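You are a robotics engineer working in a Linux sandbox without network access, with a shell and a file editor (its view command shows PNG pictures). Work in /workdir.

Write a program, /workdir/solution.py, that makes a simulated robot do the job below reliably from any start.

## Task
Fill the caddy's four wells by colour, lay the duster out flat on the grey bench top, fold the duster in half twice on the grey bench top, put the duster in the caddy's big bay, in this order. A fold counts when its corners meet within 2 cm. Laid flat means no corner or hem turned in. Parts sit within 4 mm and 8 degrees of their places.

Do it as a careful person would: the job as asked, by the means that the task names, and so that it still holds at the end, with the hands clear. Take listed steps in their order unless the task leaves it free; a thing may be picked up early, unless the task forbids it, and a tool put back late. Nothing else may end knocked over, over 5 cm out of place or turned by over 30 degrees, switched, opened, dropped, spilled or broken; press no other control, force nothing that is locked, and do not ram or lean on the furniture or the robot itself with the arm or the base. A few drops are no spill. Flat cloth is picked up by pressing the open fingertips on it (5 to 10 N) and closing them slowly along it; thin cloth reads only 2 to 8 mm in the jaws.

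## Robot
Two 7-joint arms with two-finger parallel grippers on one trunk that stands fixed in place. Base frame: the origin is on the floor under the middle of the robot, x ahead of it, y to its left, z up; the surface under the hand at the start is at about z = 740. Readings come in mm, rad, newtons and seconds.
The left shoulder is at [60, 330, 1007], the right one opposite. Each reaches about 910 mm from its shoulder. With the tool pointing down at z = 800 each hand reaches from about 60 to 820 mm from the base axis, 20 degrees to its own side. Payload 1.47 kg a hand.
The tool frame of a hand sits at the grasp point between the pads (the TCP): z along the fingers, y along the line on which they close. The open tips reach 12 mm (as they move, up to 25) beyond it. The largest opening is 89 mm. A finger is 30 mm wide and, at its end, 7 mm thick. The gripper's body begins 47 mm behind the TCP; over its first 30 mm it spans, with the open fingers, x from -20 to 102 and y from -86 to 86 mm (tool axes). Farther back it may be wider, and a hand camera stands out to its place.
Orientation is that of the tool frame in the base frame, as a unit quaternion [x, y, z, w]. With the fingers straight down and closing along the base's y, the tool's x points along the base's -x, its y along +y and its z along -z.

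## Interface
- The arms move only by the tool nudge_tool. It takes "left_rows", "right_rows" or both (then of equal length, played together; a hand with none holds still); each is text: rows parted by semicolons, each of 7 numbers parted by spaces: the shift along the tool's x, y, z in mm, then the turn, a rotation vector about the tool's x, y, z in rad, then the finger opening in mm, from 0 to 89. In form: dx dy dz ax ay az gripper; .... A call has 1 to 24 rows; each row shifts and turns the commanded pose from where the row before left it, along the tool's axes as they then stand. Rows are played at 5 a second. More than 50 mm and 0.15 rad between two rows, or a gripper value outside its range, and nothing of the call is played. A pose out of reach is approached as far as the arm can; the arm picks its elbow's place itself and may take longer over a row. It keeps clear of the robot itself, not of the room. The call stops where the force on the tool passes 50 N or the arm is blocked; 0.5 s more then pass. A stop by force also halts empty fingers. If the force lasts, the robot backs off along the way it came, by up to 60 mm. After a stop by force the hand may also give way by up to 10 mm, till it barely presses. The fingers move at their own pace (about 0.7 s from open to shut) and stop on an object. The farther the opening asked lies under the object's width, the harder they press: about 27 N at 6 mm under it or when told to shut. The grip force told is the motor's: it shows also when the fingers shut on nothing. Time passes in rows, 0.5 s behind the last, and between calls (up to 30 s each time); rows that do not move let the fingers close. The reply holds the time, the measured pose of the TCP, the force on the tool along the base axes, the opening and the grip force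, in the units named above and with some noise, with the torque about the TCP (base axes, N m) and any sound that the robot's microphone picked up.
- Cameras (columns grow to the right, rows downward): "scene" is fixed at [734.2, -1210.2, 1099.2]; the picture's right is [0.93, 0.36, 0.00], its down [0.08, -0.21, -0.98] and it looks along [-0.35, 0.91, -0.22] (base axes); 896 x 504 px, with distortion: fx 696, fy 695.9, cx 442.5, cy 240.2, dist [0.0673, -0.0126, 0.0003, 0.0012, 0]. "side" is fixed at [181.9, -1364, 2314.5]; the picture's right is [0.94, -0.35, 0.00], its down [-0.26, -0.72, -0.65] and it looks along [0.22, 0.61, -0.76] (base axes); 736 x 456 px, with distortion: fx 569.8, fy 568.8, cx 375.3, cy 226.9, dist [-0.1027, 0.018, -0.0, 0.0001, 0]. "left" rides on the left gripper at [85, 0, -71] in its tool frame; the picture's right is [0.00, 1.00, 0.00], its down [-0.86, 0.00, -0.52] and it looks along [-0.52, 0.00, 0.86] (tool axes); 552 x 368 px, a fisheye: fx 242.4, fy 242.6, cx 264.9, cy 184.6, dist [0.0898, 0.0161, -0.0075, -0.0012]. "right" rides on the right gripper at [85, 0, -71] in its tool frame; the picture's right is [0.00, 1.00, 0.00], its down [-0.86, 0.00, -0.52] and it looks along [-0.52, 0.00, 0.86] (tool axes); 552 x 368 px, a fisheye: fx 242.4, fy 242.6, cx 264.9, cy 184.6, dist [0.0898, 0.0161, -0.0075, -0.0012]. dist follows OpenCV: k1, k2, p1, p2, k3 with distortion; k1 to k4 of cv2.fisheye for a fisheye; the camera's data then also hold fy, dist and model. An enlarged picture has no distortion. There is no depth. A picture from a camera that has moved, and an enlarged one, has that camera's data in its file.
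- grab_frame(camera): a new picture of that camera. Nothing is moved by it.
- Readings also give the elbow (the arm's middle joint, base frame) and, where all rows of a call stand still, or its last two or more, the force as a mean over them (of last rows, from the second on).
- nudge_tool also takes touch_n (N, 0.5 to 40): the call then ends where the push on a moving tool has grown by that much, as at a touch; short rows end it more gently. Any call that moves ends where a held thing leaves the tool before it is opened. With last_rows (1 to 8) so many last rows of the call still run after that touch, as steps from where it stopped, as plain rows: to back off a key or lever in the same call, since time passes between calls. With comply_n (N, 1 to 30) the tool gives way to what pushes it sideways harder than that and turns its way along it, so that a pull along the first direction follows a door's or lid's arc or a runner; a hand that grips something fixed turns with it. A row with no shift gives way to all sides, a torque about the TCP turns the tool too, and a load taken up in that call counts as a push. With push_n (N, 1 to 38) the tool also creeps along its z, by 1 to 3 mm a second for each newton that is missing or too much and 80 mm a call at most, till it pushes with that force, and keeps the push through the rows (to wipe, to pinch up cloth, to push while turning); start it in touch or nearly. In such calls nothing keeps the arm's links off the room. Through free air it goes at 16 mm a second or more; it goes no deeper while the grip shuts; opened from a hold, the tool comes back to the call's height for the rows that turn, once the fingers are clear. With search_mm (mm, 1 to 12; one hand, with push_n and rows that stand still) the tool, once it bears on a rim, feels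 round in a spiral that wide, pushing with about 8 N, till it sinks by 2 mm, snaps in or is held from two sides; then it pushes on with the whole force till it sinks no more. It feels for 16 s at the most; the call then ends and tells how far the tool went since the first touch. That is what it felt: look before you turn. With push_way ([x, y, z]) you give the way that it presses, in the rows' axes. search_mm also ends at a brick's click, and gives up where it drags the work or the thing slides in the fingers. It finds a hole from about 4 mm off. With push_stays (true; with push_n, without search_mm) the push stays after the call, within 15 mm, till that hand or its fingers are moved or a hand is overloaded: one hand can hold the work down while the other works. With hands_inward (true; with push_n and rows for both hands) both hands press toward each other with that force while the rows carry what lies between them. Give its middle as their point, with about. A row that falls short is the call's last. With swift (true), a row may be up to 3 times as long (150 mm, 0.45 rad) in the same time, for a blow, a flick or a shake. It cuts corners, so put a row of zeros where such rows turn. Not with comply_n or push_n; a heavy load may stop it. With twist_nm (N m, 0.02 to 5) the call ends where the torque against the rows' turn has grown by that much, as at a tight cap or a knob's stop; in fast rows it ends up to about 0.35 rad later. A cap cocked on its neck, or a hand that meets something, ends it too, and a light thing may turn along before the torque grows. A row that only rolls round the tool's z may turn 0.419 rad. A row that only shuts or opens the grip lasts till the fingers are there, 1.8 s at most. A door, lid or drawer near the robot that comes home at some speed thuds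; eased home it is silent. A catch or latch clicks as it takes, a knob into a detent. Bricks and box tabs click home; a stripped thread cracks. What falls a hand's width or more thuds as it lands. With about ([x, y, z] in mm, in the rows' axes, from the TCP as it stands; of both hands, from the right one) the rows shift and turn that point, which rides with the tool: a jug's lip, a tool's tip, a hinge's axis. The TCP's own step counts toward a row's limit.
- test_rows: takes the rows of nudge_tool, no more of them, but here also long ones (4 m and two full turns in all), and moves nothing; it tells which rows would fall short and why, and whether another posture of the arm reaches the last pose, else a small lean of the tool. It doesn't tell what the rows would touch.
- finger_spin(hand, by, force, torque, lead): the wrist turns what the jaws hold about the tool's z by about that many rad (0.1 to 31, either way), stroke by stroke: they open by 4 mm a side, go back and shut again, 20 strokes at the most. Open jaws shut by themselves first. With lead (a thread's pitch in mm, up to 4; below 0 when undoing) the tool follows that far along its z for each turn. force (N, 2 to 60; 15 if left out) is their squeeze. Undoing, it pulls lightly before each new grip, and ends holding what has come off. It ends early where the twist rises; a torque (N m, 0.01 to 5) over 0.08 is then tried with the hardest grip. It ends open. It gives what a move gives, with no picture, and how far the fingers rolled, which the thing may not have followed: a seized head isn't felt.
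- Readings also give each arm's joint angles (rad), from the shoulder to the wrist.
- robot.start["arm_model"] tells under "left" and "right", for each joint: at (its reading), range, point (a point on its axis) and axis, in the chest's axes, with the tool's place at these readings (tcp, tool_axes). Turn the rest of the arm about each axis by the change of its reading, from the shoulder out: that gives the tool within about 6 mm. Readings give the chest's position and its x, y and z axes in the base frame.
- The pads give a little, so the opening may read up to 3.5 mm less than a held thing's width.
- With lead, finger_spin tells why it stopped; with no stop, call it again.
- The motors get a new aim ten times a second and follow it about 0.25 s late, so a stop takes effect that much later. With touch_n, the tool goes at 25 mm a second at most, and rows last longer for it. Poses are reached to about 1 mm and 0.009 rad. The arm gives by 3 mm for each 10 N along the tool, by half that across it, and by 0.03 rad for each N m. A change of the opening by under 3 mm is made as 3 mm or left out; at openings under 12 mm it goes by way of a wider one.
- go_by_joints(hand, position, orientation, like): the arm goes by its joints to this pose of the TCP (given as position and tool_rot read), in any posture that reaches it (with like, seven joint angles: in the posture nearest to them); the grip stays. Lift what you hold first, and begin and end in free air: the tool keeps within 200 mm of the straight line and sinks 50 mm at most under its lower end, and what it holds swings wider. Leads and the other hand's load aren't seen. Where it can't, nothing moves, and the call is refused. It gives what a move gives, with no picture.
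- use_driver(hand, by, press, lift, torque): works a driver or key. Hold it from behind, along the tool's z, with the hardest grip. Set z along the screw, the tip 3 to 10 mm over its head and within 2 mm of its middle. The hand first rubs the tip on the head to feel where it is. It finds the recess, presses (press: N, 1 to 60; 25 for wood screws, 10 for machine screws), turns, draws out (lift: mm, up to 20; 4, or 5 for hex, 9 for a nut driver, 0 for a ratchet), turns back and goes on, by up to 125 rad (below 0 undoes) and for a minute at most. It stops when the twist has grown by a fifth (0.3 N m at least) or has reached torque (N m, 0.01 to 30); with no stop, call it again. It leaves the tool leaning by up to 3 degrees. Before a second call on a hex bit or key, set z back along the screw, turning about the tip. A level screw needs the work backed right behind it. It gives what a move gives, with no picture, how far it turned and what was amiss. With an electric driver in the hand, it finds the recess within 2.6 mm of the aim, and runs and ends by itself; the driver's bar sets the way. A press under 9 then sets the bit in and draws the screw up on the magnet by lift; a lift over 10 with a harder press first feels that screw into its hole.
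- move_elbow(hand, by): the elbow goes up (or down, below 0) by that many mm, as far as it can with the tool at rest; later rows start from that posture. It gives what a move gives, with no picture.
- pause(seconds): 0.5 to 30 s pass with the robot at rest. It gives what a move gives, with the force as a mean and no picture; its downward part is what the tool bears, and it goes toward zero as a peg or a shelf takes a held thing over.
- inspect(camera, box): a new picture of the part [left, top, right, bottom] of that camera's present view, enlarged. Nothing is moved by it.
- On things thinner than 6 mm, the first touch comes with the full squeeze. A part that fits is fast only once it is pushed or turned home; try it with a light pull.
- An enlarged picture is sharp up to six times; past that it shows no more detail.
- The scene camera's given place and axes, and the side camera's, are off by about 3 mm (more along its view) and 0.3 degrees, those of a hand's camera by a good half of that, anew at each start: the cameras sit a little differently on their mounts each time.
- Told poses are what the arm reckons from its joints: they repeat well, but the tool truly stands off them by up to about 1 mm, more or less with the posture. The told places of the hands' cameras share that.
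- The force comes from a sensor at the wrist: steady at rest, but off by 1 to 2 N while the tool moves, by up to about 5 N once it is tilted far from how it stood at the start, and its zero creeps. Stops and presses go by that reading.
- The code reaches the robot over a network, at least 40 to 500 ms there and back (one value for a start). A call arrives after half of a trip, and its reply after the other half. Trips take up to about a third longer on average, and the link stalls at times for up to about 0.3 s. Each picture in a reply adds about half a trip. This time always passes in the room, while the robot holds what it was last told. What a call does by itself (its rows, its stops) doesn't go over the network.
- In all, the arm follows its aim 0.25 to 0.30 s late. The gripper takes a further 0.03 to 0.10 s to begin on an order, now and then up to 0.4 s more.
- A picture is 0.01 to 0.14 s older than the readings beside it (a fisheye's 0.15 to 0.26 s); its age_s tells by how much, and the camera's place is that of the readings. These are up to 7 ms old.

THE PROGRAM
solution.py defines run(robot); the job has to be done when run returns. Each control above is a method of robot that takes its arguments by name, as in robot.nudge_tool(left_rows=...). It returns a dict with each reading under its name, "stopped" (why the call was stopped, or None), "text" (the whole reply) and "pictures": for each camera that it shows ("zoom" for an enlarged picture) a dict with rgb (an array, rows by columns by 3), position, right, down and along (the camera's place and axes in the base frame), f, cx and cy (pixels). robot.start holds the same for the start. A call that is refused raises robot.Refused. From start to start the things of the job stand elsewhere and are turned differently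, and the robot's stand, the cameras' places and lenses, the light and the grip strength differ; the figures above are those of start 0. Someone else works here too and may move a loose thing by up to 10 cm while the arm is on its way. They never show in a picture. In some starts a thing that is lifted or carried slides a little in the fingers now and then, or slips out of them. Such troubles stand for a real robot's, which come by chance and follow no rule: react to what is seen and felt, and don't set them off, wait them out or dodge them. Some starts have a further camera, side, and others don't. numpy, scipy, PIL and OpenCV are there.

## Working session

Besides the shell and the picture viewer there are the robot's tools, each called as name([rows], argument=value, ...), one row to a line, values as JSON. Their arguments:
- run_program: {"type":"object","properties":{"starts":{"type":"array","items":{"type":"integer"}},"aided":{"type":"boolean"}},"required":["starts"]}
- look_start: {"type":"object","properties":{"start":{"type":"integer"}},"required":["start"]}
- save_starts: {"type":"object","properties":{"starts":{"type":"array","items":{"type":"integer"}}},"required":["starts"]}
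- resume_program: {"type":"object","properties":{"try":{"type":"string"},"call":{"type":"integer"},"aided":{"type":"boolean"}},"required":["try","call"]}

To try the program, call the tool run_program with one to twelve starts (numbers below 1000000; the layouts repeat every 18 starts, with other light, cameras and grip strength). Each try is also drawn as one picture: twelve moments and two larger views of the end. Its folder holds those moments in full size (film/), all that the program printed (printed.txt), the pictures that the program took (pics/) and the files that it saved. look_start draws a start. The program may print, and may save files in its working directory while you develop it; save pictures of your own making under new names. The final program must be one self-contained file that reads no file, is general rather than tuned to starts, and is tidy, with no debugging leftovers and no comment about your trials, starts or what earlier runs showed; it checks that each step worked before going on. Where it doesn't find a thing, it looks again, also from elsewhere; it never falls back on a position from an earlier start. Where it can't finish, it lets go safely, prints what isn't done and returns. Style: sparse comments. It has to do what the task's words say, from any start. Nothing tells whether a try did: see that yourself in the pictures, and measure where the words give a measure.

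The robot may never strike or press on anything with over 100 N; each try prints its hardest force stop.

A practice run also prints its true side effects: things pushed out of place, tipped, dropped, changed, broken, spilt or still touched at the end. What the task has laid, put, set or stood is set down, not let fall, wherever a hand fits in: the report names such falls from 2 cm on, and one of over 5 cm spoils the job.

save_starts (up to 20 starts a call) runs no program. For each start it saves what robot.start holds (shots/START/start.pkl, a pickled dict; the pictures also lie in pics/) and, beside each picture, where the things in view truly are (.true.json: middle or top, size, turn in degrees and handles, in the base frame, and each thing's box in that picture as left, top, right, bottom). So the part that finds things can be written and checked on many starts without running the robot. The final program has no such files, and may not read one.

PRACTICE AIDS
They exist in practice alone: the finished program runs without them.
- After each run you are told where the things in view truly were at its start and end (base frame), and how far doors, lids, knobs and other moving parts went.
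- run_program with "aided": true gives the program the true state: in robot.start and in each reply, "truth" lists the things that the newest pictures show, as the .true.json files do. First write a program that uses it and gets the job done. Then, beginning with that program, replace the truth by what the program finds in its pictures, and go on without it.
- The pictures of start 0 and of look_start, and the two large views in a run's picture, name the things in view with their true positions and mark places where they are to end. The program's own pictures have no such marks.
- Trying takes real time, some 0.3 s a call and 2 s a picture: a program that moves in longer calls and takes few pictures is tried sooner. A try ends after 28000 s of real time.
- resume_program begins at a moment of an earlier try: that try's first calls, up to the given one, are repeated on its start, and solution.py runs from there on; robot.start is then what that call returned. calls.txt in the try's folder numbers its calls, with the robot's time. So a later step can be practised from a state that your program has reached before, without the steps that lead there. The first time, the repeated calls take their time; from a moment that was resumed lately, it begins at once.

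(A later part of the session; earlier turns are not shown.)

run_program(starts=[0,3,4,14,15], aided=true)

```text
start 0: the program ran to its end; ended at 140 s after 90 calls; force stops 0; side effects: none; picture: runs/018_start0/film.png
truly, at the start (base frame, mm): screen spray middle [337.0, -456.0, 800.0], turned 122.0 degrees; swab tube middle [368.0, -121.0, 789.0], turned -180.0 degrees; dust brush middle [317.0, -123.0, 790.0], turned -99.0 degrees; polish jar middle [344.0, -540.0, 768.0], turned 64.0 degrees; duster middle [518.0, 184.0, 758.0], its own corners [[518.0, 269.0, 756.0], [561.0, 202.0, 741.0], [414.0, 86.0, 741.0], [501.0, 249.0, 751.0]], 25% lying open; grey bench top top [635.0, -30.0, 740.0], turned -90.0 degrees; caddy's big bay top [488.0, -375.0, 744.0], turned -90.0 degrees; cleaning caddy middle [520.0, -375.0, 755.0], turned -90.0 degrees; scrap tray middle [475.0, -748.0, 752.0], turned 0.0 degrees
truly, at the end (base frame, mm): screen spray middle [617.0, -304.0, 804.0], turned -134.0 degrees; swab tube middle [618.0, -352.0, 793.0], turned 146.0 degrees; dust brush middle [616.0, -392.0, 794.0], turned -98.0 degrees; polish jar middle [617.0, -442.0, 772.0], turned 10.0 degrees; duster middle [518.0, 184.0, 758.0], its own corners [[518.0, 269.0, 756.0], [561.0, 202.0, 741.0], [414.0, 86.0, 741.0], [501.0, 249.0, 751.0]], 25% lying open; grey bench top top [635.0, -30.0, 740.0], turned -90.0 degrees; caddy's big bay top [488.0, -375.0, 744.0], turned -90.0 degrees; cleaning caddy middle [520.0, -375.0, 755.0], turned -90.0 degrees
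[]

start 3: the program ran to its end; ended at 129 s after 93 calls; force stops 0; side effects: none; picture: runs/018_start3/film.png
truly, at the start (base frame, mm): screen spray middle [540.0, -475.0, 800.0], turned -111.0 degrees; swab tube middle [541.0, -168.0, 789.0], turned 96.0 degrees; dust brush middle [439.0, -160.0, 790.0], turned -111.0 degrees; polish jar middle [446.0, -286.0, 768.0], turned -95.0 degrees; duster middle [620.0, 327.0, 763.0], its own corners [[626.0, 426.0, 746.0], [672.0, 351.0, 743.0], [528.0, 239.0, 741.0], [592.0, 375.0, 781.0]], 17% lying open; grey bench top top [735.0, 20.0, 740.0], turned -90.0 degrees; caddy's big bay top [588.0, -325.0, 744.0], turned -90.0 degrees; cleaning caddy middle [620.0, -325.0, 755.0], turned -90.0 degrees
truly, at the end (base frame, mm): screen spray middle [717.0, -253.0, 804.0], turned -95.0 degrees; swab tube middle [717.0, -300.0, 793.0], turned 79.0 degrees; dust brush middle [718.0, -342.0, 794.0], turned -136.0 degrees; polish jar middle [717.0, -393.0, 772.0], turned -92.0 degrees; duster middle [620.0, 327.0, 763.0], its own corners [[626.0, 426.0, 746.0], [672.0, 351.0, 743.0], [528.0, 239.0, 741.0], [592.0, 375.0, 781.0]], 17% lying open; grey bench top top [735.0, 20.0, 740.0], turned -90.0 degrees; caddy's big bay top [588.0, -325.0, 744.0], turned -90.0 degrees; cleaning caddy middle [620.0, -325.0, 755.0], turned -90.0 degrees
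[]

start 4: the program ran to its end; ended at 150 s after 90 calls; force stops 0; side effects: none; picture: runs/018_start4/film.png
truly, at the start (base frame, mm): screen spray middle [446.0, -302.0, 800.0], turned 163.0 degrees; swab tube middle [599.0, -120.0, 789.0], turned -100.0 degrees; dust brush middle [576.0, -69.0, 790.0], turned -128.0 degrees; polish jar middle [436.0, -18.0, 768.0], turned -1.0 degrees; duster middle [532.0, 388.0, 763.0], its own corners [[545.0, 486.0, 741.0], [590.0, 412.0, 742.0], [426.0, 300.0, 741.0], [521.0, 433.0, 797.0]], 18% lying open; grey bench top top [735.0, 70.0, 740.0], turned -90.0 degrees; caddy's big bay top [588.0, -275.0, 744.0], turned -90.0 degrees; cleaning caddy middle [620.0, -275.0, 755.0], turned -90.0 degrees
truly, at the end (base frame, mm): screen spray middle [718.0, -203.0, 804.0], turned 158.0 degrees; swab tube middle [717.0, -252.0, 793.0], turned -122.0 degrees; dust brush middle [718.0, -292.0, 794.0], turned -64.0 degrees; polish jar middle [717.0, -343.0, 772.0], turned -39.0 degrees; duster middle [532.0, 388.0, 763.0], its own corners [[545.0, 486.0, 741.0], [590.0, 412.0, 742.0], [426.0, 300.0, 741.0], [521.0, 433.0, 797.0]], 18% lying open; grey bench top top [735.0, 70.0, 740.0], turned -90.0 degrees; caddy's big bay top [588.0, -275.0, 744.0], turned -90.0 degrees; cleaning caddy middle [620.0, -275.0, 755.0], turned -90.0 degrees
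[]

start 14: the program ran to its end; ended at 158 s after 99 calls; force stops 0; side effects: none; picture: runs/018_start14/film.png
truly, at the start (base frame, mm): screen spray middle [461.0, -358.0, 800.0], turned 159.0 degrees; swab tube middle [481.0, -300.0, 789.0], turned 145.0 degrees; dust brush middle [489.0, 8.0, 790.0], turned -80.0 degrees; polish jar middle [714.0, 117.0, 768.0], turned -31.0 degrees; duster middle [623.0, 455.0, 759.0], its own corners [[649.0, 542.0, 741.0], [689.0, 471.0, 750.0], [518.0, 374.0, 741.0], [599.0, 517.0, 741.0]], 24% lying open; grey bench top top [785.0, 170.0, 740.0], turned -90.0 degrees; caddy's big bay top [638.0, -175.0, 744.0], turned -90.0 degrees; cleaning caddy middle [670.0, -175.0, 755.0], turned -90.0 degrees
truly, at the end (base frame, mm): screen spray middle [768.0, -104.0, 804.0], turned 164.0 degrees; swab tube middle [767.0, -150.0, 793.0], turned 101.0 degrees; dust brush middle [767.0, -192.0, 794.0], turned -118.0 degrees; polish jar middle [767.0, -243.0, 772.0], turned -46.0 degrees; duster middle [623.0, 455.0, 759.0], its own corners [[649.0, 542.0, 741.0], [689.0, 471.0, 750.0], [518.0, 374.0, 741.0], [599.0, 517.0, 741.0]], 24% lying open; grey bench top top [785.0, 170.0, 740.0], turned -90.0 degrees; caddy's big bay top [638.0, -175.0, 744.0], turned -90.0 degrees; cleaning caddy middle [670.0, -175.0, 755.0], turned -90.0 degrees
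[]

start 15: the program ran to its end; ended at 129 s after 89 calls; force stops 0; side effects: none; picture: runs/018_start15/film.png
truly, at the start (base frame, mm): screen spray middle [488.0, -541.0, 800.0], turned 26.0 degrees; swab tube middle [562.0, -182.0, 789.0], turned -115.0 degrees; dust brush middle [593.0, -109.0, 790.0], turned -73.0 degrees; polish jar middle [537.0, -101.0, 768.0], turned 7.0 degrees; duster middle [681.0, 301.0, 763.0], its own corners [[687.0, 413.0, 745.0], [737.0, 333.0, 745.0], [617.0, 189.0, 741.0], [641.0, 355.0, 741.0]], 25% lying open; grey bench top top [785.0, 20.0, 740.0], turned -90.0 degrees; caddy's big bay top [638.0, -325.0, 744.0], turned -90.0 degrees; cleaning caddy middle [670.0, -325.0, 755.0], turned -90.0 degrees
truly, at the end (base frame, mm): screen spray middle [766.0, -253.0, 804.0], turned 53.0 degrees; swab tube middle [767.0, -300.0, 793.0], turned -131.0 degrees; dust brush middle [768.0, -342.0, 794.0], turned -117.0 degrees; polish jar middle [767.0, -393.0, 772.0], turned 32.0 degrees; duster middle [681.0, 301.0, 763.0], its own corners [[687.0, 413.0, 745.0], [737.0, 333.0, 745.0], [617.0, 189.0, 741.0], [641.0, 355.0, 741.0]], 25% lying open; grey bench top top [785.0, 20.0, 740.0], turned -90.0 degrees; caddy's big bay top [638.0, -325.0, 744.0], turned -90.0 degrees; cleaning caddy middle [670.0, -325.0, 755.0], turned -90.0 degrees
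[]
```

```bash
cd /workdir/dev; ls -la; wc -l *.py; cat a_core.py
```

```text
total 248
drwxr-xr-x 3 agent agent  4096 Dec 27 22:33 .
drwxr-xr-x 9 agent agent  4096 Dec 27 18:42 ..
-rw-r--r-- 1 agent agent 14430 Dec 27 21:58 a_core.py
-rw-r--r-- 1 agent agent 11416 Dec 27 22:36 b_see.py
-rw-r--r-- 1 agent agent  5243 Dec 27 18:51 base.py
-rw-r--r-- 1 agent agent 25943 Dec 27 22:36 c_wells.py
-rw-r--r-- 1 agent agent  7248 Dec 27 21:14 d_outline.py
-rw-r--r-- 1 agent agent  4788 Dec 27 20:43 dbg.py
-rw-r--r-- 1 agent agent  1351 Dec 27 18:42 e1.py
-rw-r--r-- 1 agent agent   461 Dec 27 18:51 e2.py
-rw-r--r-- 1 agent agent   864 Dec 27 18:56 e3.py
-rw-r--r-- 1 agent agent 20740 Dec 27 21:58 e_cloth.py
-rw-r--r-- 1 agent agent  1489 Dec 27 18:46 ex.py
-rw-r--r-- 1 agent agent  2057 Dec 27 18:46 kin.py
-rw-r--r-- 1 agent agent   399 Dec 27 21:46 m1.py
-rw-r--r-- 1 agent agent   914 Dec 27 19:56 m2.py
-rw-r--r-- 1 agent agent  1173 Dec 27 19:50 m3.py
-rw-r--r-- 1 agent agent   276 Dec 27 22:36 m4.py
-rwxr-xr-x 1 agent agent   113 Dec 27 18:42 mk.sh
-rw-r--r-- 1 agent agent   788 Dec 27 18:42 mont.py
drwxr-xr-x 2 agent agent  4096 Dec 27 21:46 old
-rw-r--r-- 1 agent agent 19549 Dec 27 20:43 old_e_cloth13.py
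-rw-r--r-- 1 agent agent   258 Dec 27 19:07 pk.py
-rw-r--r-- 1 agent agent   757 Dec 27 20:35 rows.py
-rw-r--r-- 1 agent agent  1717 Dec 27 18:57 t1.py
-rw-r--r-- 1 agent agent  1393 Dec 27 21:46 t10.py
-rw-r--r-- 1 agent agent  1591 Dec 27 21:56 t11.py
-rw-r--r-- 1 agent agent  1912 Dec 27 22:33 t12.py
-rw-r--r-- 1 agent agent   835 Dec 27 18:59 t2.py
-rw-r--r-- 1 agent agent   562 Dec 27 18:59 t3.py
-rw-r--r-- 1 agent agent  1151 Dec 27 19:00 t4.py
-rw-r--r-- 1 agent agent  1121 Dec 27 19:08 t5.py
-rw-r--r-- 1 agent agent  1245 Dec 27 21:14 t6.py
-rw-r--r-- 1 agent agent   535 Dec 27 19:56 t7.py
-rw-r--r-- 1 agent agent  2453 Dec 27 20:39 t8.py
-rw-r--r-- 1 agent agent  1532 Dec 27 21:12 t9.py
-rw-r--r-- 1 agent agent   760 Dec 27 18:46 t_kin.py
-rw-r--r-- 1 agent agent   490 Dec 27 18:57 util.py
-rw-r--r-- 1 agent agent  1129 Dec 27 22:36 wsum.py
   363 a_core.py
   212 b_see.py
   134 base.py
   497 c_wells.py
   134 d_outline.py
   114 dbg.py
    23 e1.py
     9 e2.py
    19 e3.py
   414 e_cloth.py
    37 ex.py
    50 kin.py
    12 m1.py
    25 m2.py
    33 m3.py
    11 m4.py
    18 mont.py
   403 old_e_cloth13.py
     7 pk.py
    14 rows.py
    31 t1.py
    22 t10.py
    28 t11.py
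    28 t12.py
    15 t2.py
     8 t3.py
    21 t4.py
    17 t5.py
    21 t6.py
     8 t7.py
    42 t8.py
    25 t9.py
    15 t_kin.py
    14 util.py
    21 wsum.py
  2845 total
"""Fills the caddy's wells by colour, lays the duster out, folds it twice and puts it in the big bay."""
import itertools
import math

import cv2
import numpy as np
from scipy import ndimage, optimize
from scipy.spatial.transform import Rotation as Rot

HANDS = ('left', 'right')
SIDE = {'left': 1, 'right': -1}
BENCH = 740.0
UP = np.array([0.0, 0.0, 1.0])
FINGERTIP = np.array([0.0, 0.0, 26.0])


class GiveUp(Exception):
    pass


# ---------------------------------------------------------------- geometry

def vec(*a):
    return np.array(a, float)


def at(xy, height):
    return vec(xy[0], xy[1], BENCH + height)


def norm(v):
    return float(np.linalg.norm(v))


def unit(v):
    return np.asarray(v, float) / (norm(v) + 1e-12)


def way(deg):
    return vec(math.cos(math.radians(deg)), math.sin(math.radians(deg)))


def heading(v):
    return math.degrees(math.atan2(v[1], v[0]))


def wrap(deg, near=0.0, period=360.0):
    return (deg - near + period / 2) % period - period / 2 + near


def perp(v):
    return vec(-v[1], v[0])


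def turn(axis, deg):
    return cv2.Rodrigues(unit(axis) * math.radians(deg))[0]


def rotvec(R):
    return Rot.from_matrix(R).as_rotvec()


def tool(yaw, lean=0.0, toward=None):
    """Fingers down with the camera side at the heading yaw, then leant so that they point toward a heading."""
    d = way(yaw if toward is None else toward)
    return turn(vec(d[1], -d[0], 0), lean) @ turn(UP, yaw) @ np.diag([1.0, -1.0, -1.0])


def onto(a, b):
    """The shortest turn that takes one direction onto another."""
    return turn(np.cross(a, b), math.degrees(math.atan2(norm(np.cross(a, b)), a @ b)))


def yaw_of(R):
    return heading(onto(R[:, 2], -UP) @ R[:, 0])


class Chain:
    """Kinematics of one arm, from the robot's own arm model."""

    def __init__(self, model, chest, axes):
        A = np.array(axes, float).T
        self.at = np.array(model['at'])
        self.lo, self.hi = np.array(model['range']).T
        self.points = np.array(model['point']) @ A.T + chest
        self.axes = np.array([unit(a) for a in np.array(model['axis']) @ A.T])
        self.tcp = A @ model['tcp'] + chest
        self.R = Rot.from_matrix(A @ np.array(model['tool_axes']).T).as_matrix()
        self.K = [np.cross(np.eye(3), a) for a in self.axes]
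        self.shoulder = self.points[0]
        self.span = self.longest()

    def forward(self, q):
        M, t = np.eye(3), np.zeros(3)
        P, W = np.empty((7, 3)), np.empty((7, 3))
        for i, d in enumerate(q - self.at):
            P[i], W[i] = M @ self.points[i] + t, M @ self.axes[i]
            M = M @ (np.eye(3) + math.sin(d) * self.K[i] + (1 - math.cos(d)) * self.K[i] @ self.K[i])
            t = P[i] - M @ self.points[i]
        return M @ self.tcp + t, M @ self.R, P, W

    def longest(self):
        P = self.points
        back = self.R.T @ (P[5] - self.tcp)
        self.wrist_back, self.wrist_side = -back[2], norm(back[:2])
        return norm(P[3] - P[0]) + norm(P[5] - P[3])

    def spare(self, p, R):
        """How many mm of reach the arm has left at this pose."""
        d = p - self.wrist_back * R[:, 2] - self.shoulder
        along = d @ R[:, 2]
        return self.span - math.hypot(along, norm(d - along * R[:, 2]) - self.wrist_side)

    def solve(self, p, R):
        """Joint angles with the elbow up, or None."""
        q = vec(heading(p - self.shoulder) * math.pi / 180 * np.sign(self.axes[0][2]), 0.3, 0, 2.0, 0, 0.6, 0)
        lo, hi = self.lo + 0.1, self.hi - 0.1
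        weights = vec(1, 1, 0.2, 1, 0.5, 1, 1)
        for _ in range(120):
            c, C, P, W = self.forward(q)
            e = np.r_[p - c, 250 * rotvec(R @ C.T)]
            if norm(e) < 0.5:
                return q
            J = np.vstack([np.cross(W, c - P).T, 250 * W.T]) * weights
            dq = weights * (J.T @ np.linalg.solve(J @ J.T + 40 * np.eye(6), e * min(1, 90 / norm(e))))
            q = np.clip(q + dq * min(1, 0.3 / (np.abs(dq).max() + 1e-9)), lo, hi)
        return None

    def bones(self, p, R):
        """Points along the forearm, the wrist and the gripper's body at a pose."""
        q = self.solve(p, R)
        if q is None:
            return None
        P = self.forward(q)[2]
        line = [P[3], P[4], P[5], p - self.wrist_back * R[:, 2], p - 70 * R[:, 2]]
        return np.vstack([np.linspace(a, b, 8) for a, b in zip(line, line[1:])] + [p + R @ (55, 0, -75)])


# ---------------------------------------------------------------- pictures

def project(cam, P):
    P = np.asarray(P, float) - cam['position']
    x, y, z = P @ cam['right'], P @ cam['down'], P @ cam['along']
    if cam.get('model') == 'fisheye':
        r = np.hypot(x, y) + 1e-9
        t = np.arctan2(r, z)
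        k = cam['dist']
        s = np.minimum(t, 1.5)
        s = t * (1 + s * s * (k[0] + s * s * (k[1] + s * s * (k[2] + s * s * k[3])))) / r
    else:
        s = 1 / np.maximum(z, 1e-3)
    return np.stack([cam['f'] * x * s + cam['cx'], cam.get('fy', cam['f']) * y * s + cam['cy']], -1)


def rays(cam, uv):
    uv = np.asarray(uv, float)
    x, y = (uv[..., 0] - cam['cx']) / cam['f'], (uv[..., 1] - cam['cy']) / cam.get('fy', cam['f'])
    z = np.ones_like(x)
    if cam.get('model') == 'fisheye':
        r = np.hypot(x, y) + 1e-9
        t = np.linspace(0, 1.5, 300)
        k = cam['dist']
        t = np.interp(r, t * (1 + t * t * (k[0] + t * t * (k[1] + t * t * (k[2] + t * t * k[3])))), t)
        x, y, z = x * np.sin(t) / r, y * np.sin(t) / r, np.cos(t)
    return x[..., None] * cam['right'] + y[..., None] * cam['down'] + z[..., None] * cam['along']


def on_level(cam, uv, height):
    d = rays(cam, uv)
    reach = (BENCH + height - cam['position'][2]) / np.minimum(d[..., 2], -1e-3)
    return (cam['position'] + d * reach[..., None])[..., :2]


class Plan:
    """A level grid over the bench: rows run along x, columns along y."""

    def __init__(self, middle, half, cell, height):
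        half = np.broadcast_to(half, 2)
        self.origin, self.cell = np.asarray(middle[:2], float) - half, cell
        self.shape = tuple(int(2 * h / cell) + 1 for h in half)
        self.xy = self.origin + cell * np.stack(np.indices(self.shape), -1)
        self.points = np.dstack([self.xy, np.full(self.shape, BENCH + height)])

    def take(self, cam, image):
        uv = project(cam, self.points).astype(np.float32)
        return cv2.remap(image.astype(np.float32), uv[..., 0], uv[..., 1], cv2.INTER_LINEAR)

    def read(self, image, xy):
        ij = (np.asarray(xy, float) - self.origin) / self.cell
        return ndimage.map_coordinates(image.astype(np.float32), np.moveaxis(ij, -1, 0), order=1)


HUES = {'red': (-16, 9, 0.42), 'orange': (8, 29, 0.48), 'yellow': (41, 64, 0.45), 'green': (100, 165, 0.15),
        'blue': (186, 211, 0.36), 'navy': (211, 240, 0.3)}


def grey_of(pic):
    """The colour that the bench's grey has in a wide picture."""
    px = pic['rgb'].reshape(-1, 3).astype(float)
    px = px[(px.min(1) > 0.8 * px.max(1)) & (px.max(1) > 70)]
    level = px.sum(1)
    return np.median(px[level >= np.percentile(level, 40)], 0)


def sort_colours(pic, grey):
    rgb = cv2.GaussianBlur(pic['rgb'].astype(np.float32), (0, 0), 0.6) / grey.astype(np.float32)
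    hue, sat, val = cv2.split(cv2.cvtColor(rgb, cv2.COLOR_RGB2HSV))
    hue = np.where(hue > 300, hue - 360, hue)
    pic['masks'] = {name: (hue >= a) & (hue < b) & (sat > s) & (val > 0.14) for name, (a, b, s) in HUES.items()}
    pic['masks']['dark'] = (val < 0.48) & (sat < 0.33) & ~pic['masks']['green']
    pic['masks']['pale'] = (val > 0.48) & (sat < 0.16)
    pic['hsv'] = hue, sat, val
    return pic


# ---------------------------------------------------------------- the robot

class Rig:
    """Motion and pictures in base coordinates."""

    def __init__(self, robot):
        self.robot = robot
        start = self.now = robot.start
        self.chain = {h: Chain(start['arm_model'][h], np.array(start['chest position']), start['chest axes'])
                      for h in HANDS}
        self.opening = {h: 89.0 for h in HANDS}
        self.grey, self.mount, self.first = {}, {}, {}
        for h in HANDS:
            pic = dict(start['pictures'][h])
            p, R = self.pose(h)
            self.grey[h] = grey_of(pic)
            self.mount[h] = [R.T @ (pic['position'] - p)] + [R.T @ pic[k] for k in ('right', 'down', 'along')]
            self.first[h] = sort_colours(pic, self.grey[h])

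    def pose(self, h):
        return np.array(self.now[h + '_position'], float), Rot.from_quat(self.now[h + '_tool_rot']).as_matrix()

    def width(self, h):
        return self.now[h + '_width']

    def force(self, h):
        return np.array(self.now.get(h + '_mean force', self.now[h + '_contact_force']), float)

    def nudge(self, paths, **options):
        """Plays rows of (place, axes, opening) for each hand. Returns why it stopped, if it did."""
        count = len(next(iter(paths.values())))
        last = {h: self.pose(h) for h in paths}
        for first in range(0, count, 24):
            rows = {}
            for h, path in paths.items():
                text = []
                for p, R, opening in path[first:first + 24]:
                    shift, spin = last[h][1].T @ (p - last[h][0]), rotvec(last[h][1].T @ R)
                    text.append('%.2f %.2f %.2f %.4f %.4f %.4f %.1f' % (*shift, *spin, opening))
                    last[h], self.opening[h] = (p, R), opening
                rows[h + '_rows'] = ';'.join(text)
            self.now = self.robot.nudge_tool(**rows, **options)
            if self.now['stopped']:
                return self.now['stopped']
        return None

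    def move(self, legs, step=40.0, rest=1, **options):
        """Straight legs for one hand or both. A leg ends at (place, axes, opening); None keeps a value."""
        legs = {h: v if isinstance(v, list) else [v] for h, v in legs.items()}
        here = {h: (*self.pose(h), self.opening[h]) for h in legs}
        paths = {h: [] for h in legs}
        for k in range(len(next(iter(legs.values())))):
            there = {h: tuple(old if new is None else new for new, old in itertools.zip_longest(legs[h][k], here[h]))
                     for h in legs}
            spin = {h: rotvec(here[h][1].T @ there[h][1]) for h in legs}
            n = max(math.ceil(max(norm(there[h][0] - here[h][0]) / step, norm(spin[h]) / 0.14, 1)) for h in legs)
            for h in legs:
                paths[h] += [(here[h][0] + (there[h][0] - here[h][0]) * i / n,
                              here[h][1] @ cv2.Rodrigues(spin[h] * i / n)[0], there[h][2]) for i in range(1, n + 1)]
            here = there
        return self.nudge({h: paths[h] + [here[h]] * rest for h in legs}, **options)

    def trim(self, h, p, R, within=0.35):
        for _ in range(3):
            q, Q = self.pose(h)
            if norm(q - p) < within and norm(rotvec(Q.T @ R)) < 0.005:
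                break
            self.move({h: (p, R)})

    def set_fingers(self, **openings):
        return self.nudge({h: [(*self.pose(h), w)] * 2 for h, w in openings.items()})

    def swing(self, h, p, R):
        """Goes through free air into an elbow-up posture."""
        q = self.chain[h].solve(p, R)
        like = {} if q is None else {'like': q.tolist()}
        try:
            self.now = self.robot.go_by_joints(hand=h, position=p.tolist(),
                                               orientation=Rot.from_matrix(R).as_quat().tolist(), **like)
        except self.robot.Refused:
            return False
        return True

    def straighten(self, *hands):
        """Brings a free arm whose elbow has wandered back into the elbow-up posture."""
        for h in hands:
            p, R = self.pose(h)
            q = self.chain[h].solve(p, R)
            if q is not None and norm(self.chain[h].forward(q)[2][3] - self.now[h + '_elbow']) > 110:
                log('straighten', h, self.now[h + '_elbow'], self.chain[h].forward(q)[2][3], self.now[h + '_joint angles'])
                self.swing(h, p, R)

    def raise_elbows(self):
        for h in HANDS:
            if self.now[h + '_elbow'][2] < self.chain[h].shoulder[2] + 90:
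                before = self.now[h + '_elbow']
                self.now = self.robot.move_elbow(hand=h, by=150)
                log('elbow', h, before, self.now[h + '_elbow'])

    @staticmethod
    def parked(h):
        return at((400, SIDE[h] * 400), 330), tool(0, 18), 89

    def within_reach(self, h, p, R):
        """The place, drawn toward the shoulder as far as the arm needs."""
        chain = self.chain[h]
        while chain.spare(p, R) < 20:
            p = p + 10 * unit(chain.shoulder - p) * (1, 1, 0)
        return p

    def fingertips(self, h, xy, height, yaw, lean=0.0, toward=None):
        """The pose with the closed fingertips at this place, leant outward as far as the reach needs."""
        chain = self.chain[h]
        d = unit(xy - chain.shoulder[:2])
        if abs(d @ way(yaw)) > 0.8:
            d = way(yaw) * np.sign(d @ way(yaw))
        for more in range(0, 60, 2):
            R = turn(vec(d[1], -d[0], 0), more) @ tool(yaw, lean, toward)
            p = at(xy, height + 14 * abs(R[2, 0]) + 8 * abs(R[2, 1])) - R @ FINGERTIP
            if chain.spare(p, R) > 17:
                break
        return p, R

    def camera(self, h):
        p, R = self.pose(h)
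        place, right, down, along = self.mount[h]
        return dict(self.first[h], position=p + R @ place, right=R @ right, down=R @ down, along=R @ along)

    def over(self, h, xy, height, R):
        """Where the tool has to be for its camera to stand over a place."""
        return at(xy - (R @ self.mount[h][0])[:2], height)

    def picture(self, h):
        return sort_colours(dict(self.robot.grab_frame(camera=h)['pictures'][h]), self.grey[h])

    def close_up(self, h, points):
        """An enlarged picture that takes in these points."""
        cam = self.camera(h)
        size = np.array(cam['rgb'].shape[1::-1])
        uv = project(cam, np.reshape(points, (-1, 3)))
        lo = np.clip(uv.min(0), 0, size - 40)
        hi = np.clip(uv.max(0), lo + 40, size)
        reply = self.robot.inspect(camera=h, box=[int(v) for v in (*lo, *hi)])
        return sort_colours(dict(reply['pictures']['zoom']), self.grey[h])


def disc(xy, radius, *heights):
    return np.array([at(xy + radius * way(a), z) for z in heights for a in range(0, 360, 30)])
```

```bash
cd /workdir/dev; cat b_see.py
```

```text
# ---------------------------------------------------------------- the caddy and the things for its wells

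CADDY_TOP, CADDY_FLOOR = 30.0, 3.5
# parts: bottom, top, lower radius, upper radius, shade; grip: height of the TCP on the thing; ring: its well's ring
THINGS = {
    'red': dict(name='polish jar', grip=60, width=45, ring=24.3, parts=[
        (0, 24, 22, 22, 'pale'), (24, 43, 22, 22, 'red'), (43, 57, 22.5, 22.5, 'red')]),
    'green': dict(name='dust brush', grip=62, width=18, ring=11.2, parts=[
        (0, 65, 9, 9, 'green'), (65, 75, 8.3, 8.3, 'metal'), (75, 92, 7.3, 10, 'dark'), (92, 100, 10, 6, 'dark')]),
    'yellow': dict(name='swab tube', grip=98, width=27, ring=15.2, parts=[
        (0, 29, 13, 13, 'pale'), (29, 77, 13, 13, 'yellow'), (77, 84, 13, 13, 'pale'), (84, 98, 13.5, 13.5, 'yellow')]),
    'blue': dict(name='screen spray', grip=88, width=34, ring=19.7, parts=[
        (0, 33, 17, 17, 'pale'), (33, 80, 17, 17, 'blue'), (80, 84, 17, 17, 'pale'), (84, 95, 17, 9, 'pale'),
        (95, 107, 10, 10, 'blue'), (107, 120, 6.5, 6.5, 'pale')]),
}
SHADES = ['none', 'metal', 'pale', 'dark', 'red', 'green', 'yellow', 'blue']
CIRCLE = np.array([way(a) for a in range(0, 360, 15)])


class Thing:
    """One of the things for the wells at a pose: the middle of its foot, and its axis from there."""

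    def __init__(self, colour, foot, axis=UP):
        self.colour, self.foot, self.axis = colour, foot, axis
        self.__dict__.update(THINGS[colour])
        self.height, self.radius = self.parts[-1][1], self.parts[0][2]
        self.middle = foot + self.height / 2 * axis
        self.xy, self.upright = self.middle[:2], axis[2] > 0.98

    def moved(self, M, source, target):
        return Thing(self.colour, target + M @ (self.foot - source), M @ self.axis)

    def rims(self):
        u = unit(np.cross(self.axis, vec(0.6, 0.8, 0.1)))
        ring = CIRCLE @ np.array([u, np.cross(self.axis, u)])
        return np.array([np.vstack([self.foot + z0 * self.axis + r0 * ring, self.foot + z1 * self.axis + r1 * ring])
                         for z0, z1, r0, r1, _ in self.parts])

    def points(self):
        return self.rims().reshape(-1, 3)

    def gap(self, points):
        """How far these points stay from the thing and from the space under it."""
        d = points - self.middle
        if self.upright:
            return np.maximum(np.linalg.norm(d[:, :2], axis=1) - self.radius - 1, d[:, 2] - self.height / 2).min()
        along = d @ self.axis
        return np.maximum(np.linalg.norm(d - along[:, None] * self.axis, axis=1) - self.radius, abs(along) - self.height / 2).min()

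    def window(self, pic, spare):
        uv = project(pic, self.points())
        pad = spare * pic['f'] / norm(self.middle - pic['position']) + 2
        size = np.array(pic['rgb'].shape[1::-1])
        lo = np.clip(uv.min(0) - pad, 0, size - 2).astype(int)
        hi = np.clip(uv.max(0) + pad, lo + 1, size).astype(int)
        return np.s_[lo[1]:hi[1], lo[0]:hi[0]]

    def draw(self, pic, window):
        """The thing's shades as a picture would show them."""
        drawn = np.zeros(pic['rgb'][window].shape[:2], np.uint8)
        eye = (pic['position'] - self.foot) @ self.axis
        outlines = np.clip((project(pic, self.rims()) - (window[1].start, window[0].start)) * 16, -1e6, 1e6)
        for part, uv in sorted(zip(self.parts, outlines), key=lambda v: -abs((v[0][0] + v[0][1]) / 2 - eye)):
            cv2.fillConvexPoly(drawn, cv2.convexHull(uv.astype(np.int32)), SHADES.index(part[4]), shift=4)
        return drawn

    def likeness(self, pic, window=None):
        """Overlap, from 0 to 1, between the thing's colours and those seen."""
        window = window or self.window(pic, 8)
        drawn, shows = self.draw(pic, window), ~finger_mask(pic)[window]
        shared = either = 0
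        for shade in {part[4] for part in self.parts} - {'pale', 'metal'}:
            a, b = (drawn == SHADES.index(shade)) & shows, pic['masks'][shade][window] & shows
            shared, either = shared + np.count_nonzero(a & b), either + np.count_nonzero(a | b)
        return shared / max(either, 0.6 * np.count_nonzero(drawn == SHADES.index(self.colour)), 1)

    def pale_shows(self, pic):
        """How much brighter than their surroundings the thing's white parts are seen, as a share."""
        window = self.window(pic, 12)
        drawn, val = self.draw(pic, window), pic['hsv'][2][window]
        inside, around = val[drawn == SHADES.index('pale')], val[drawn == 0]
        return np.percentile(inside, 75) / np.percentile(around, 75) - 1 if len(inside) and len(around) else 0.0

    def fitted(self, pics, shifts=np.eye(3)[:2], turns=(), pivot=None, steps=(7.0, 1.5)):
        """The best match that these shifts and turns reach, as (thing, likeness)."""
        thing, n = self, len(shifts)
        for step in steps:
            windows = [thing.window(pic, 6 + 1.5 * step) for pic in pics]
            centre = thing.middle if pivot is None else pivot

            def varied(v):
                M = cv2.Rodrigues(np.radians(1.3 * v[n:] @ np.reshape(turns, (-1, 3))))[0]
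                return thing.moved(M, centre, centre + v[:n] @ shifts)

            def misfit(v):
                other = varied(v)
                return -np.mean([other.likeness(pic, window) for pic, window in zip(pics, windows)])
            simplex = step * np.eye(n + len(turns) + 1, n + len(turns), -1)
            best = optimize.minimize(misfit, simplex[0], method='Nelder-Mead',
                                     options=dict(initial_simplex=simplex, xatol=step / 12, fatol=1, maxfev=260))
            thing = varied(best.x)
        return thing, -best.fun


def finger_mask(pic):
    """The gripper's own black parts: dark patches that run into the picture's border."""
    if 'fingers' not in pic:
        labels, _ = ndimage.label(pic['masks']['dark'])
        edge = np.unique(np.r_[labels[-1], labels[:, 0], labels[:, -1]])
        pic['fingers'] = np.isin(labels, edge[edge > 0])
    return pic['fingers']


def blobs(mask, least):
    n, labels, stats, middles = cv2.connectedComponentsWithStats(mask.astype(np.uint8))
    return [(labels == i, middles[i]) for i in 1 + np.argsort(-stats[1:, 4])[:8] if stats[i, 4] >= least]


def recognise(pic, colour, bench, guess=None):
    """The best match for a thing in a picture, standing or else fallen over, as (thing, likeness)."""
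    model = Thing(colour, np.zeros(3))
    marks = [(part[0] + part[1]) / 2 for part in model.parts if part[4] == colour]
    least = 50 * (pic['f'] / (pic['position'][2] - BENCH)) ** 2
    patches = [uv for _, uv in blobs(ndimage.binary_closing(pic['masks'][colour], iterations=2), least)
               if bench.holds(on_level(pic, uv, model.height / 2))][:4]

    def resting(xy, height):
        return at(xy, height + bench.level(xy))
    seeds = [Thing(colour, resting(on_level(pic, uv, mark), 0)) for uv in patches for mark in marks]
    fits = [seed.fitted([pic]) for seed in seeds + [guess] * bool(guess and guess.upright)]
    best = max(fits, key=lambda f: f[1], default=(None, 0.0))
    if best[1] > 0.84:
        return best
    seeds = [Thing(colour, resting(on_level(pic, uv, model.radius), model.radius) - marks[0] * axis, axis)
             for uv in patches for axis in (np.r_[way(a), 0] for a in range(0, 360, 30))]
    fits = [seed.fitted([pic], turns=[UP]) for seed in sorted(seeds, key=lambda t: -t.likeness(pic))[:5]]
    fits += [Thing(colour, resting(on_level(pic, uv, 30), model.height), -UP).fitted([pic]) for uv in patches]
    fallen = max(fits, key=lambda f: f[1] + 0.5 * np.clip(f[0].pale_shows(pic), -0.15, 0.15), default=best)
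    return fallen if fallen[1] > best[1] + 0.08 else best


def caddy_candidates(pic):
    plan = Plan((650, -150), (400, 550), 4.0, CADDY_TOP / 2)
    patches = blobs(ndimage.binary_opening(plan.take(pic, pic['masks']['navy']) > 0.5, iterations=2), 800)
    patches.sort(key=lambda b: abs(math.log(b[0].sum() * plan.cell ** 2 / (200 * 260))))
    return [plan.xy[mask].mean(0) for mask, _ in patches[:3]]


def find_ring(pic, colour, near, within):
    """The middle of a well's coloured ring and the share of the ring that shows."""
    radius = THINGS[colour]['ring']
    plan = Plan(near, within + radius, 1.0, CADDY_TOP)
    seen, navy = plan.take(pic, pic['masks'][colour]), plan.take(pic, pic['masks']['navy'])
    k = int((radius + 8) / plan.cell)
    r = np.hypot(*np.mgrid[-k:k + 1, -k:k + 1]) * plan.cell

    def share(image, zone):
        return cv2.filter2D(image, -1, (zone / zone.sum()).astype(np.float32))
    score = share(seen, abs(r - radius) < 1.3) - share(seen, abs(r - radius) > 4)
    score *= share(navy, (r > radius + 3) & (r < radius + 8)) > 0.3
    xy = plan.xy[np.unravel_index(score.argmax(), score.shape)]
    points = on_level(pic, np.argwhere(pic['masks'][colour])[:, ::-1], CADDY_TOP)
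    for band in (3.5, 2.5, 2.0):
        points = points[abs(np.linalg.norm(points - xy, axis=1) - radius) < band + 1]
        if len(points) < 12 or score.max() < 0.1:
            return None, 0.0
        xy = optimize.least_squares(lambda v: np.linalg.norm(points - v[:2], axis=1) - v[2], [*xy, radius],
                                    bounds=([-2e3, -2e3, radius - 0.6], [2e3, 2e3, radius + 0.6])).x[:2]
    d = points - xy
    return xy, len(np.unique((np.arctan2(d[:, 1], d[:, 0]) + np.pi) * 12 // np.pi % 24)) / 24


def find_arc(pic, image, near, radius, facing, within):
    """The middle of a level circle, from the arc on one side where an image falls off outward."""
    plan = Plan(near, within + radius + 4, 0.2, near[2] - BENCH)
    k = int((radius + 3) / plan.cell)
    x, y = np.mgrid[-k:k + 1, -k:k + 1] * plan.cell
    out = np.hypot(x, y) - radius
    arc = x * facing[0] + y * facing[1] > 0.6 * np.hypot(x, y)
    inside, outside = (arc * (out * sign > 0) * np.exp(-(out / width) ** 2) for sign, width in ((-1, 0.9), (1, 1.5)))
    score = cv2.filter2D(plan.take(pic, image), -1, (inside / inside.sum() - outside / outside.sum()).astype(np.float32))
    score[np.linalg.norm(plan.xy - near[:2], axis=2) > within] = 0
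    return plan.xy[np.unravel_index(score.argmax(), score.shape)], score.max()


def find_foot(pic, thing, facing):
    """Where the foot of a thing is that hangs over the big bay, and how clearly it shows."""
    window = thing.window(pic, 10)
    navy = np.median(pic['rgb'][window][pic['masks']['navy'][window]], 0)
    unlike = np.linalg.norm(pic['rgb'] - navy, axis=2) / norm(navy)
    return find_arc(pic, unlike, thing.foot, thing.radius, facing, 7)


def bare_bench(pic, plan):
    """Where a picture shows the bench's plain grey top."""
    _, sat, val = pic['hsv']
    grey = plan.take(pic, val * (sat < 0.1))
    return grey > 0.72 * np.median(grey[grey > 0.45])


def find_front_edge(pic, near):
    """x of the bench's front edge: a long step in colour, on the robot's side of a place, with bare bench beyond it."""
    plan = Plan(near - (220, 0), (220, 260), 2.0, 0)
    colour = np.log(plan.take(pic, pic['rgb']) + 8)
    step = np.abs(np.roll(colour, 2, 0) - np.roll(colour, -2, 0)).max(2)
    beyond = np.roll(ndimage.minimum_filter1d(bare_bench(pic, plan), 21, 0), -14, 0)
    support = ((step > 0.1) & beyond).mean(1)[3:-25]
    if support.max() < 0.25:
        return None
    return plan.xy[3 + np.flatnonzero(support > 0.7 * support.max())[-1], 0, 0]
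```

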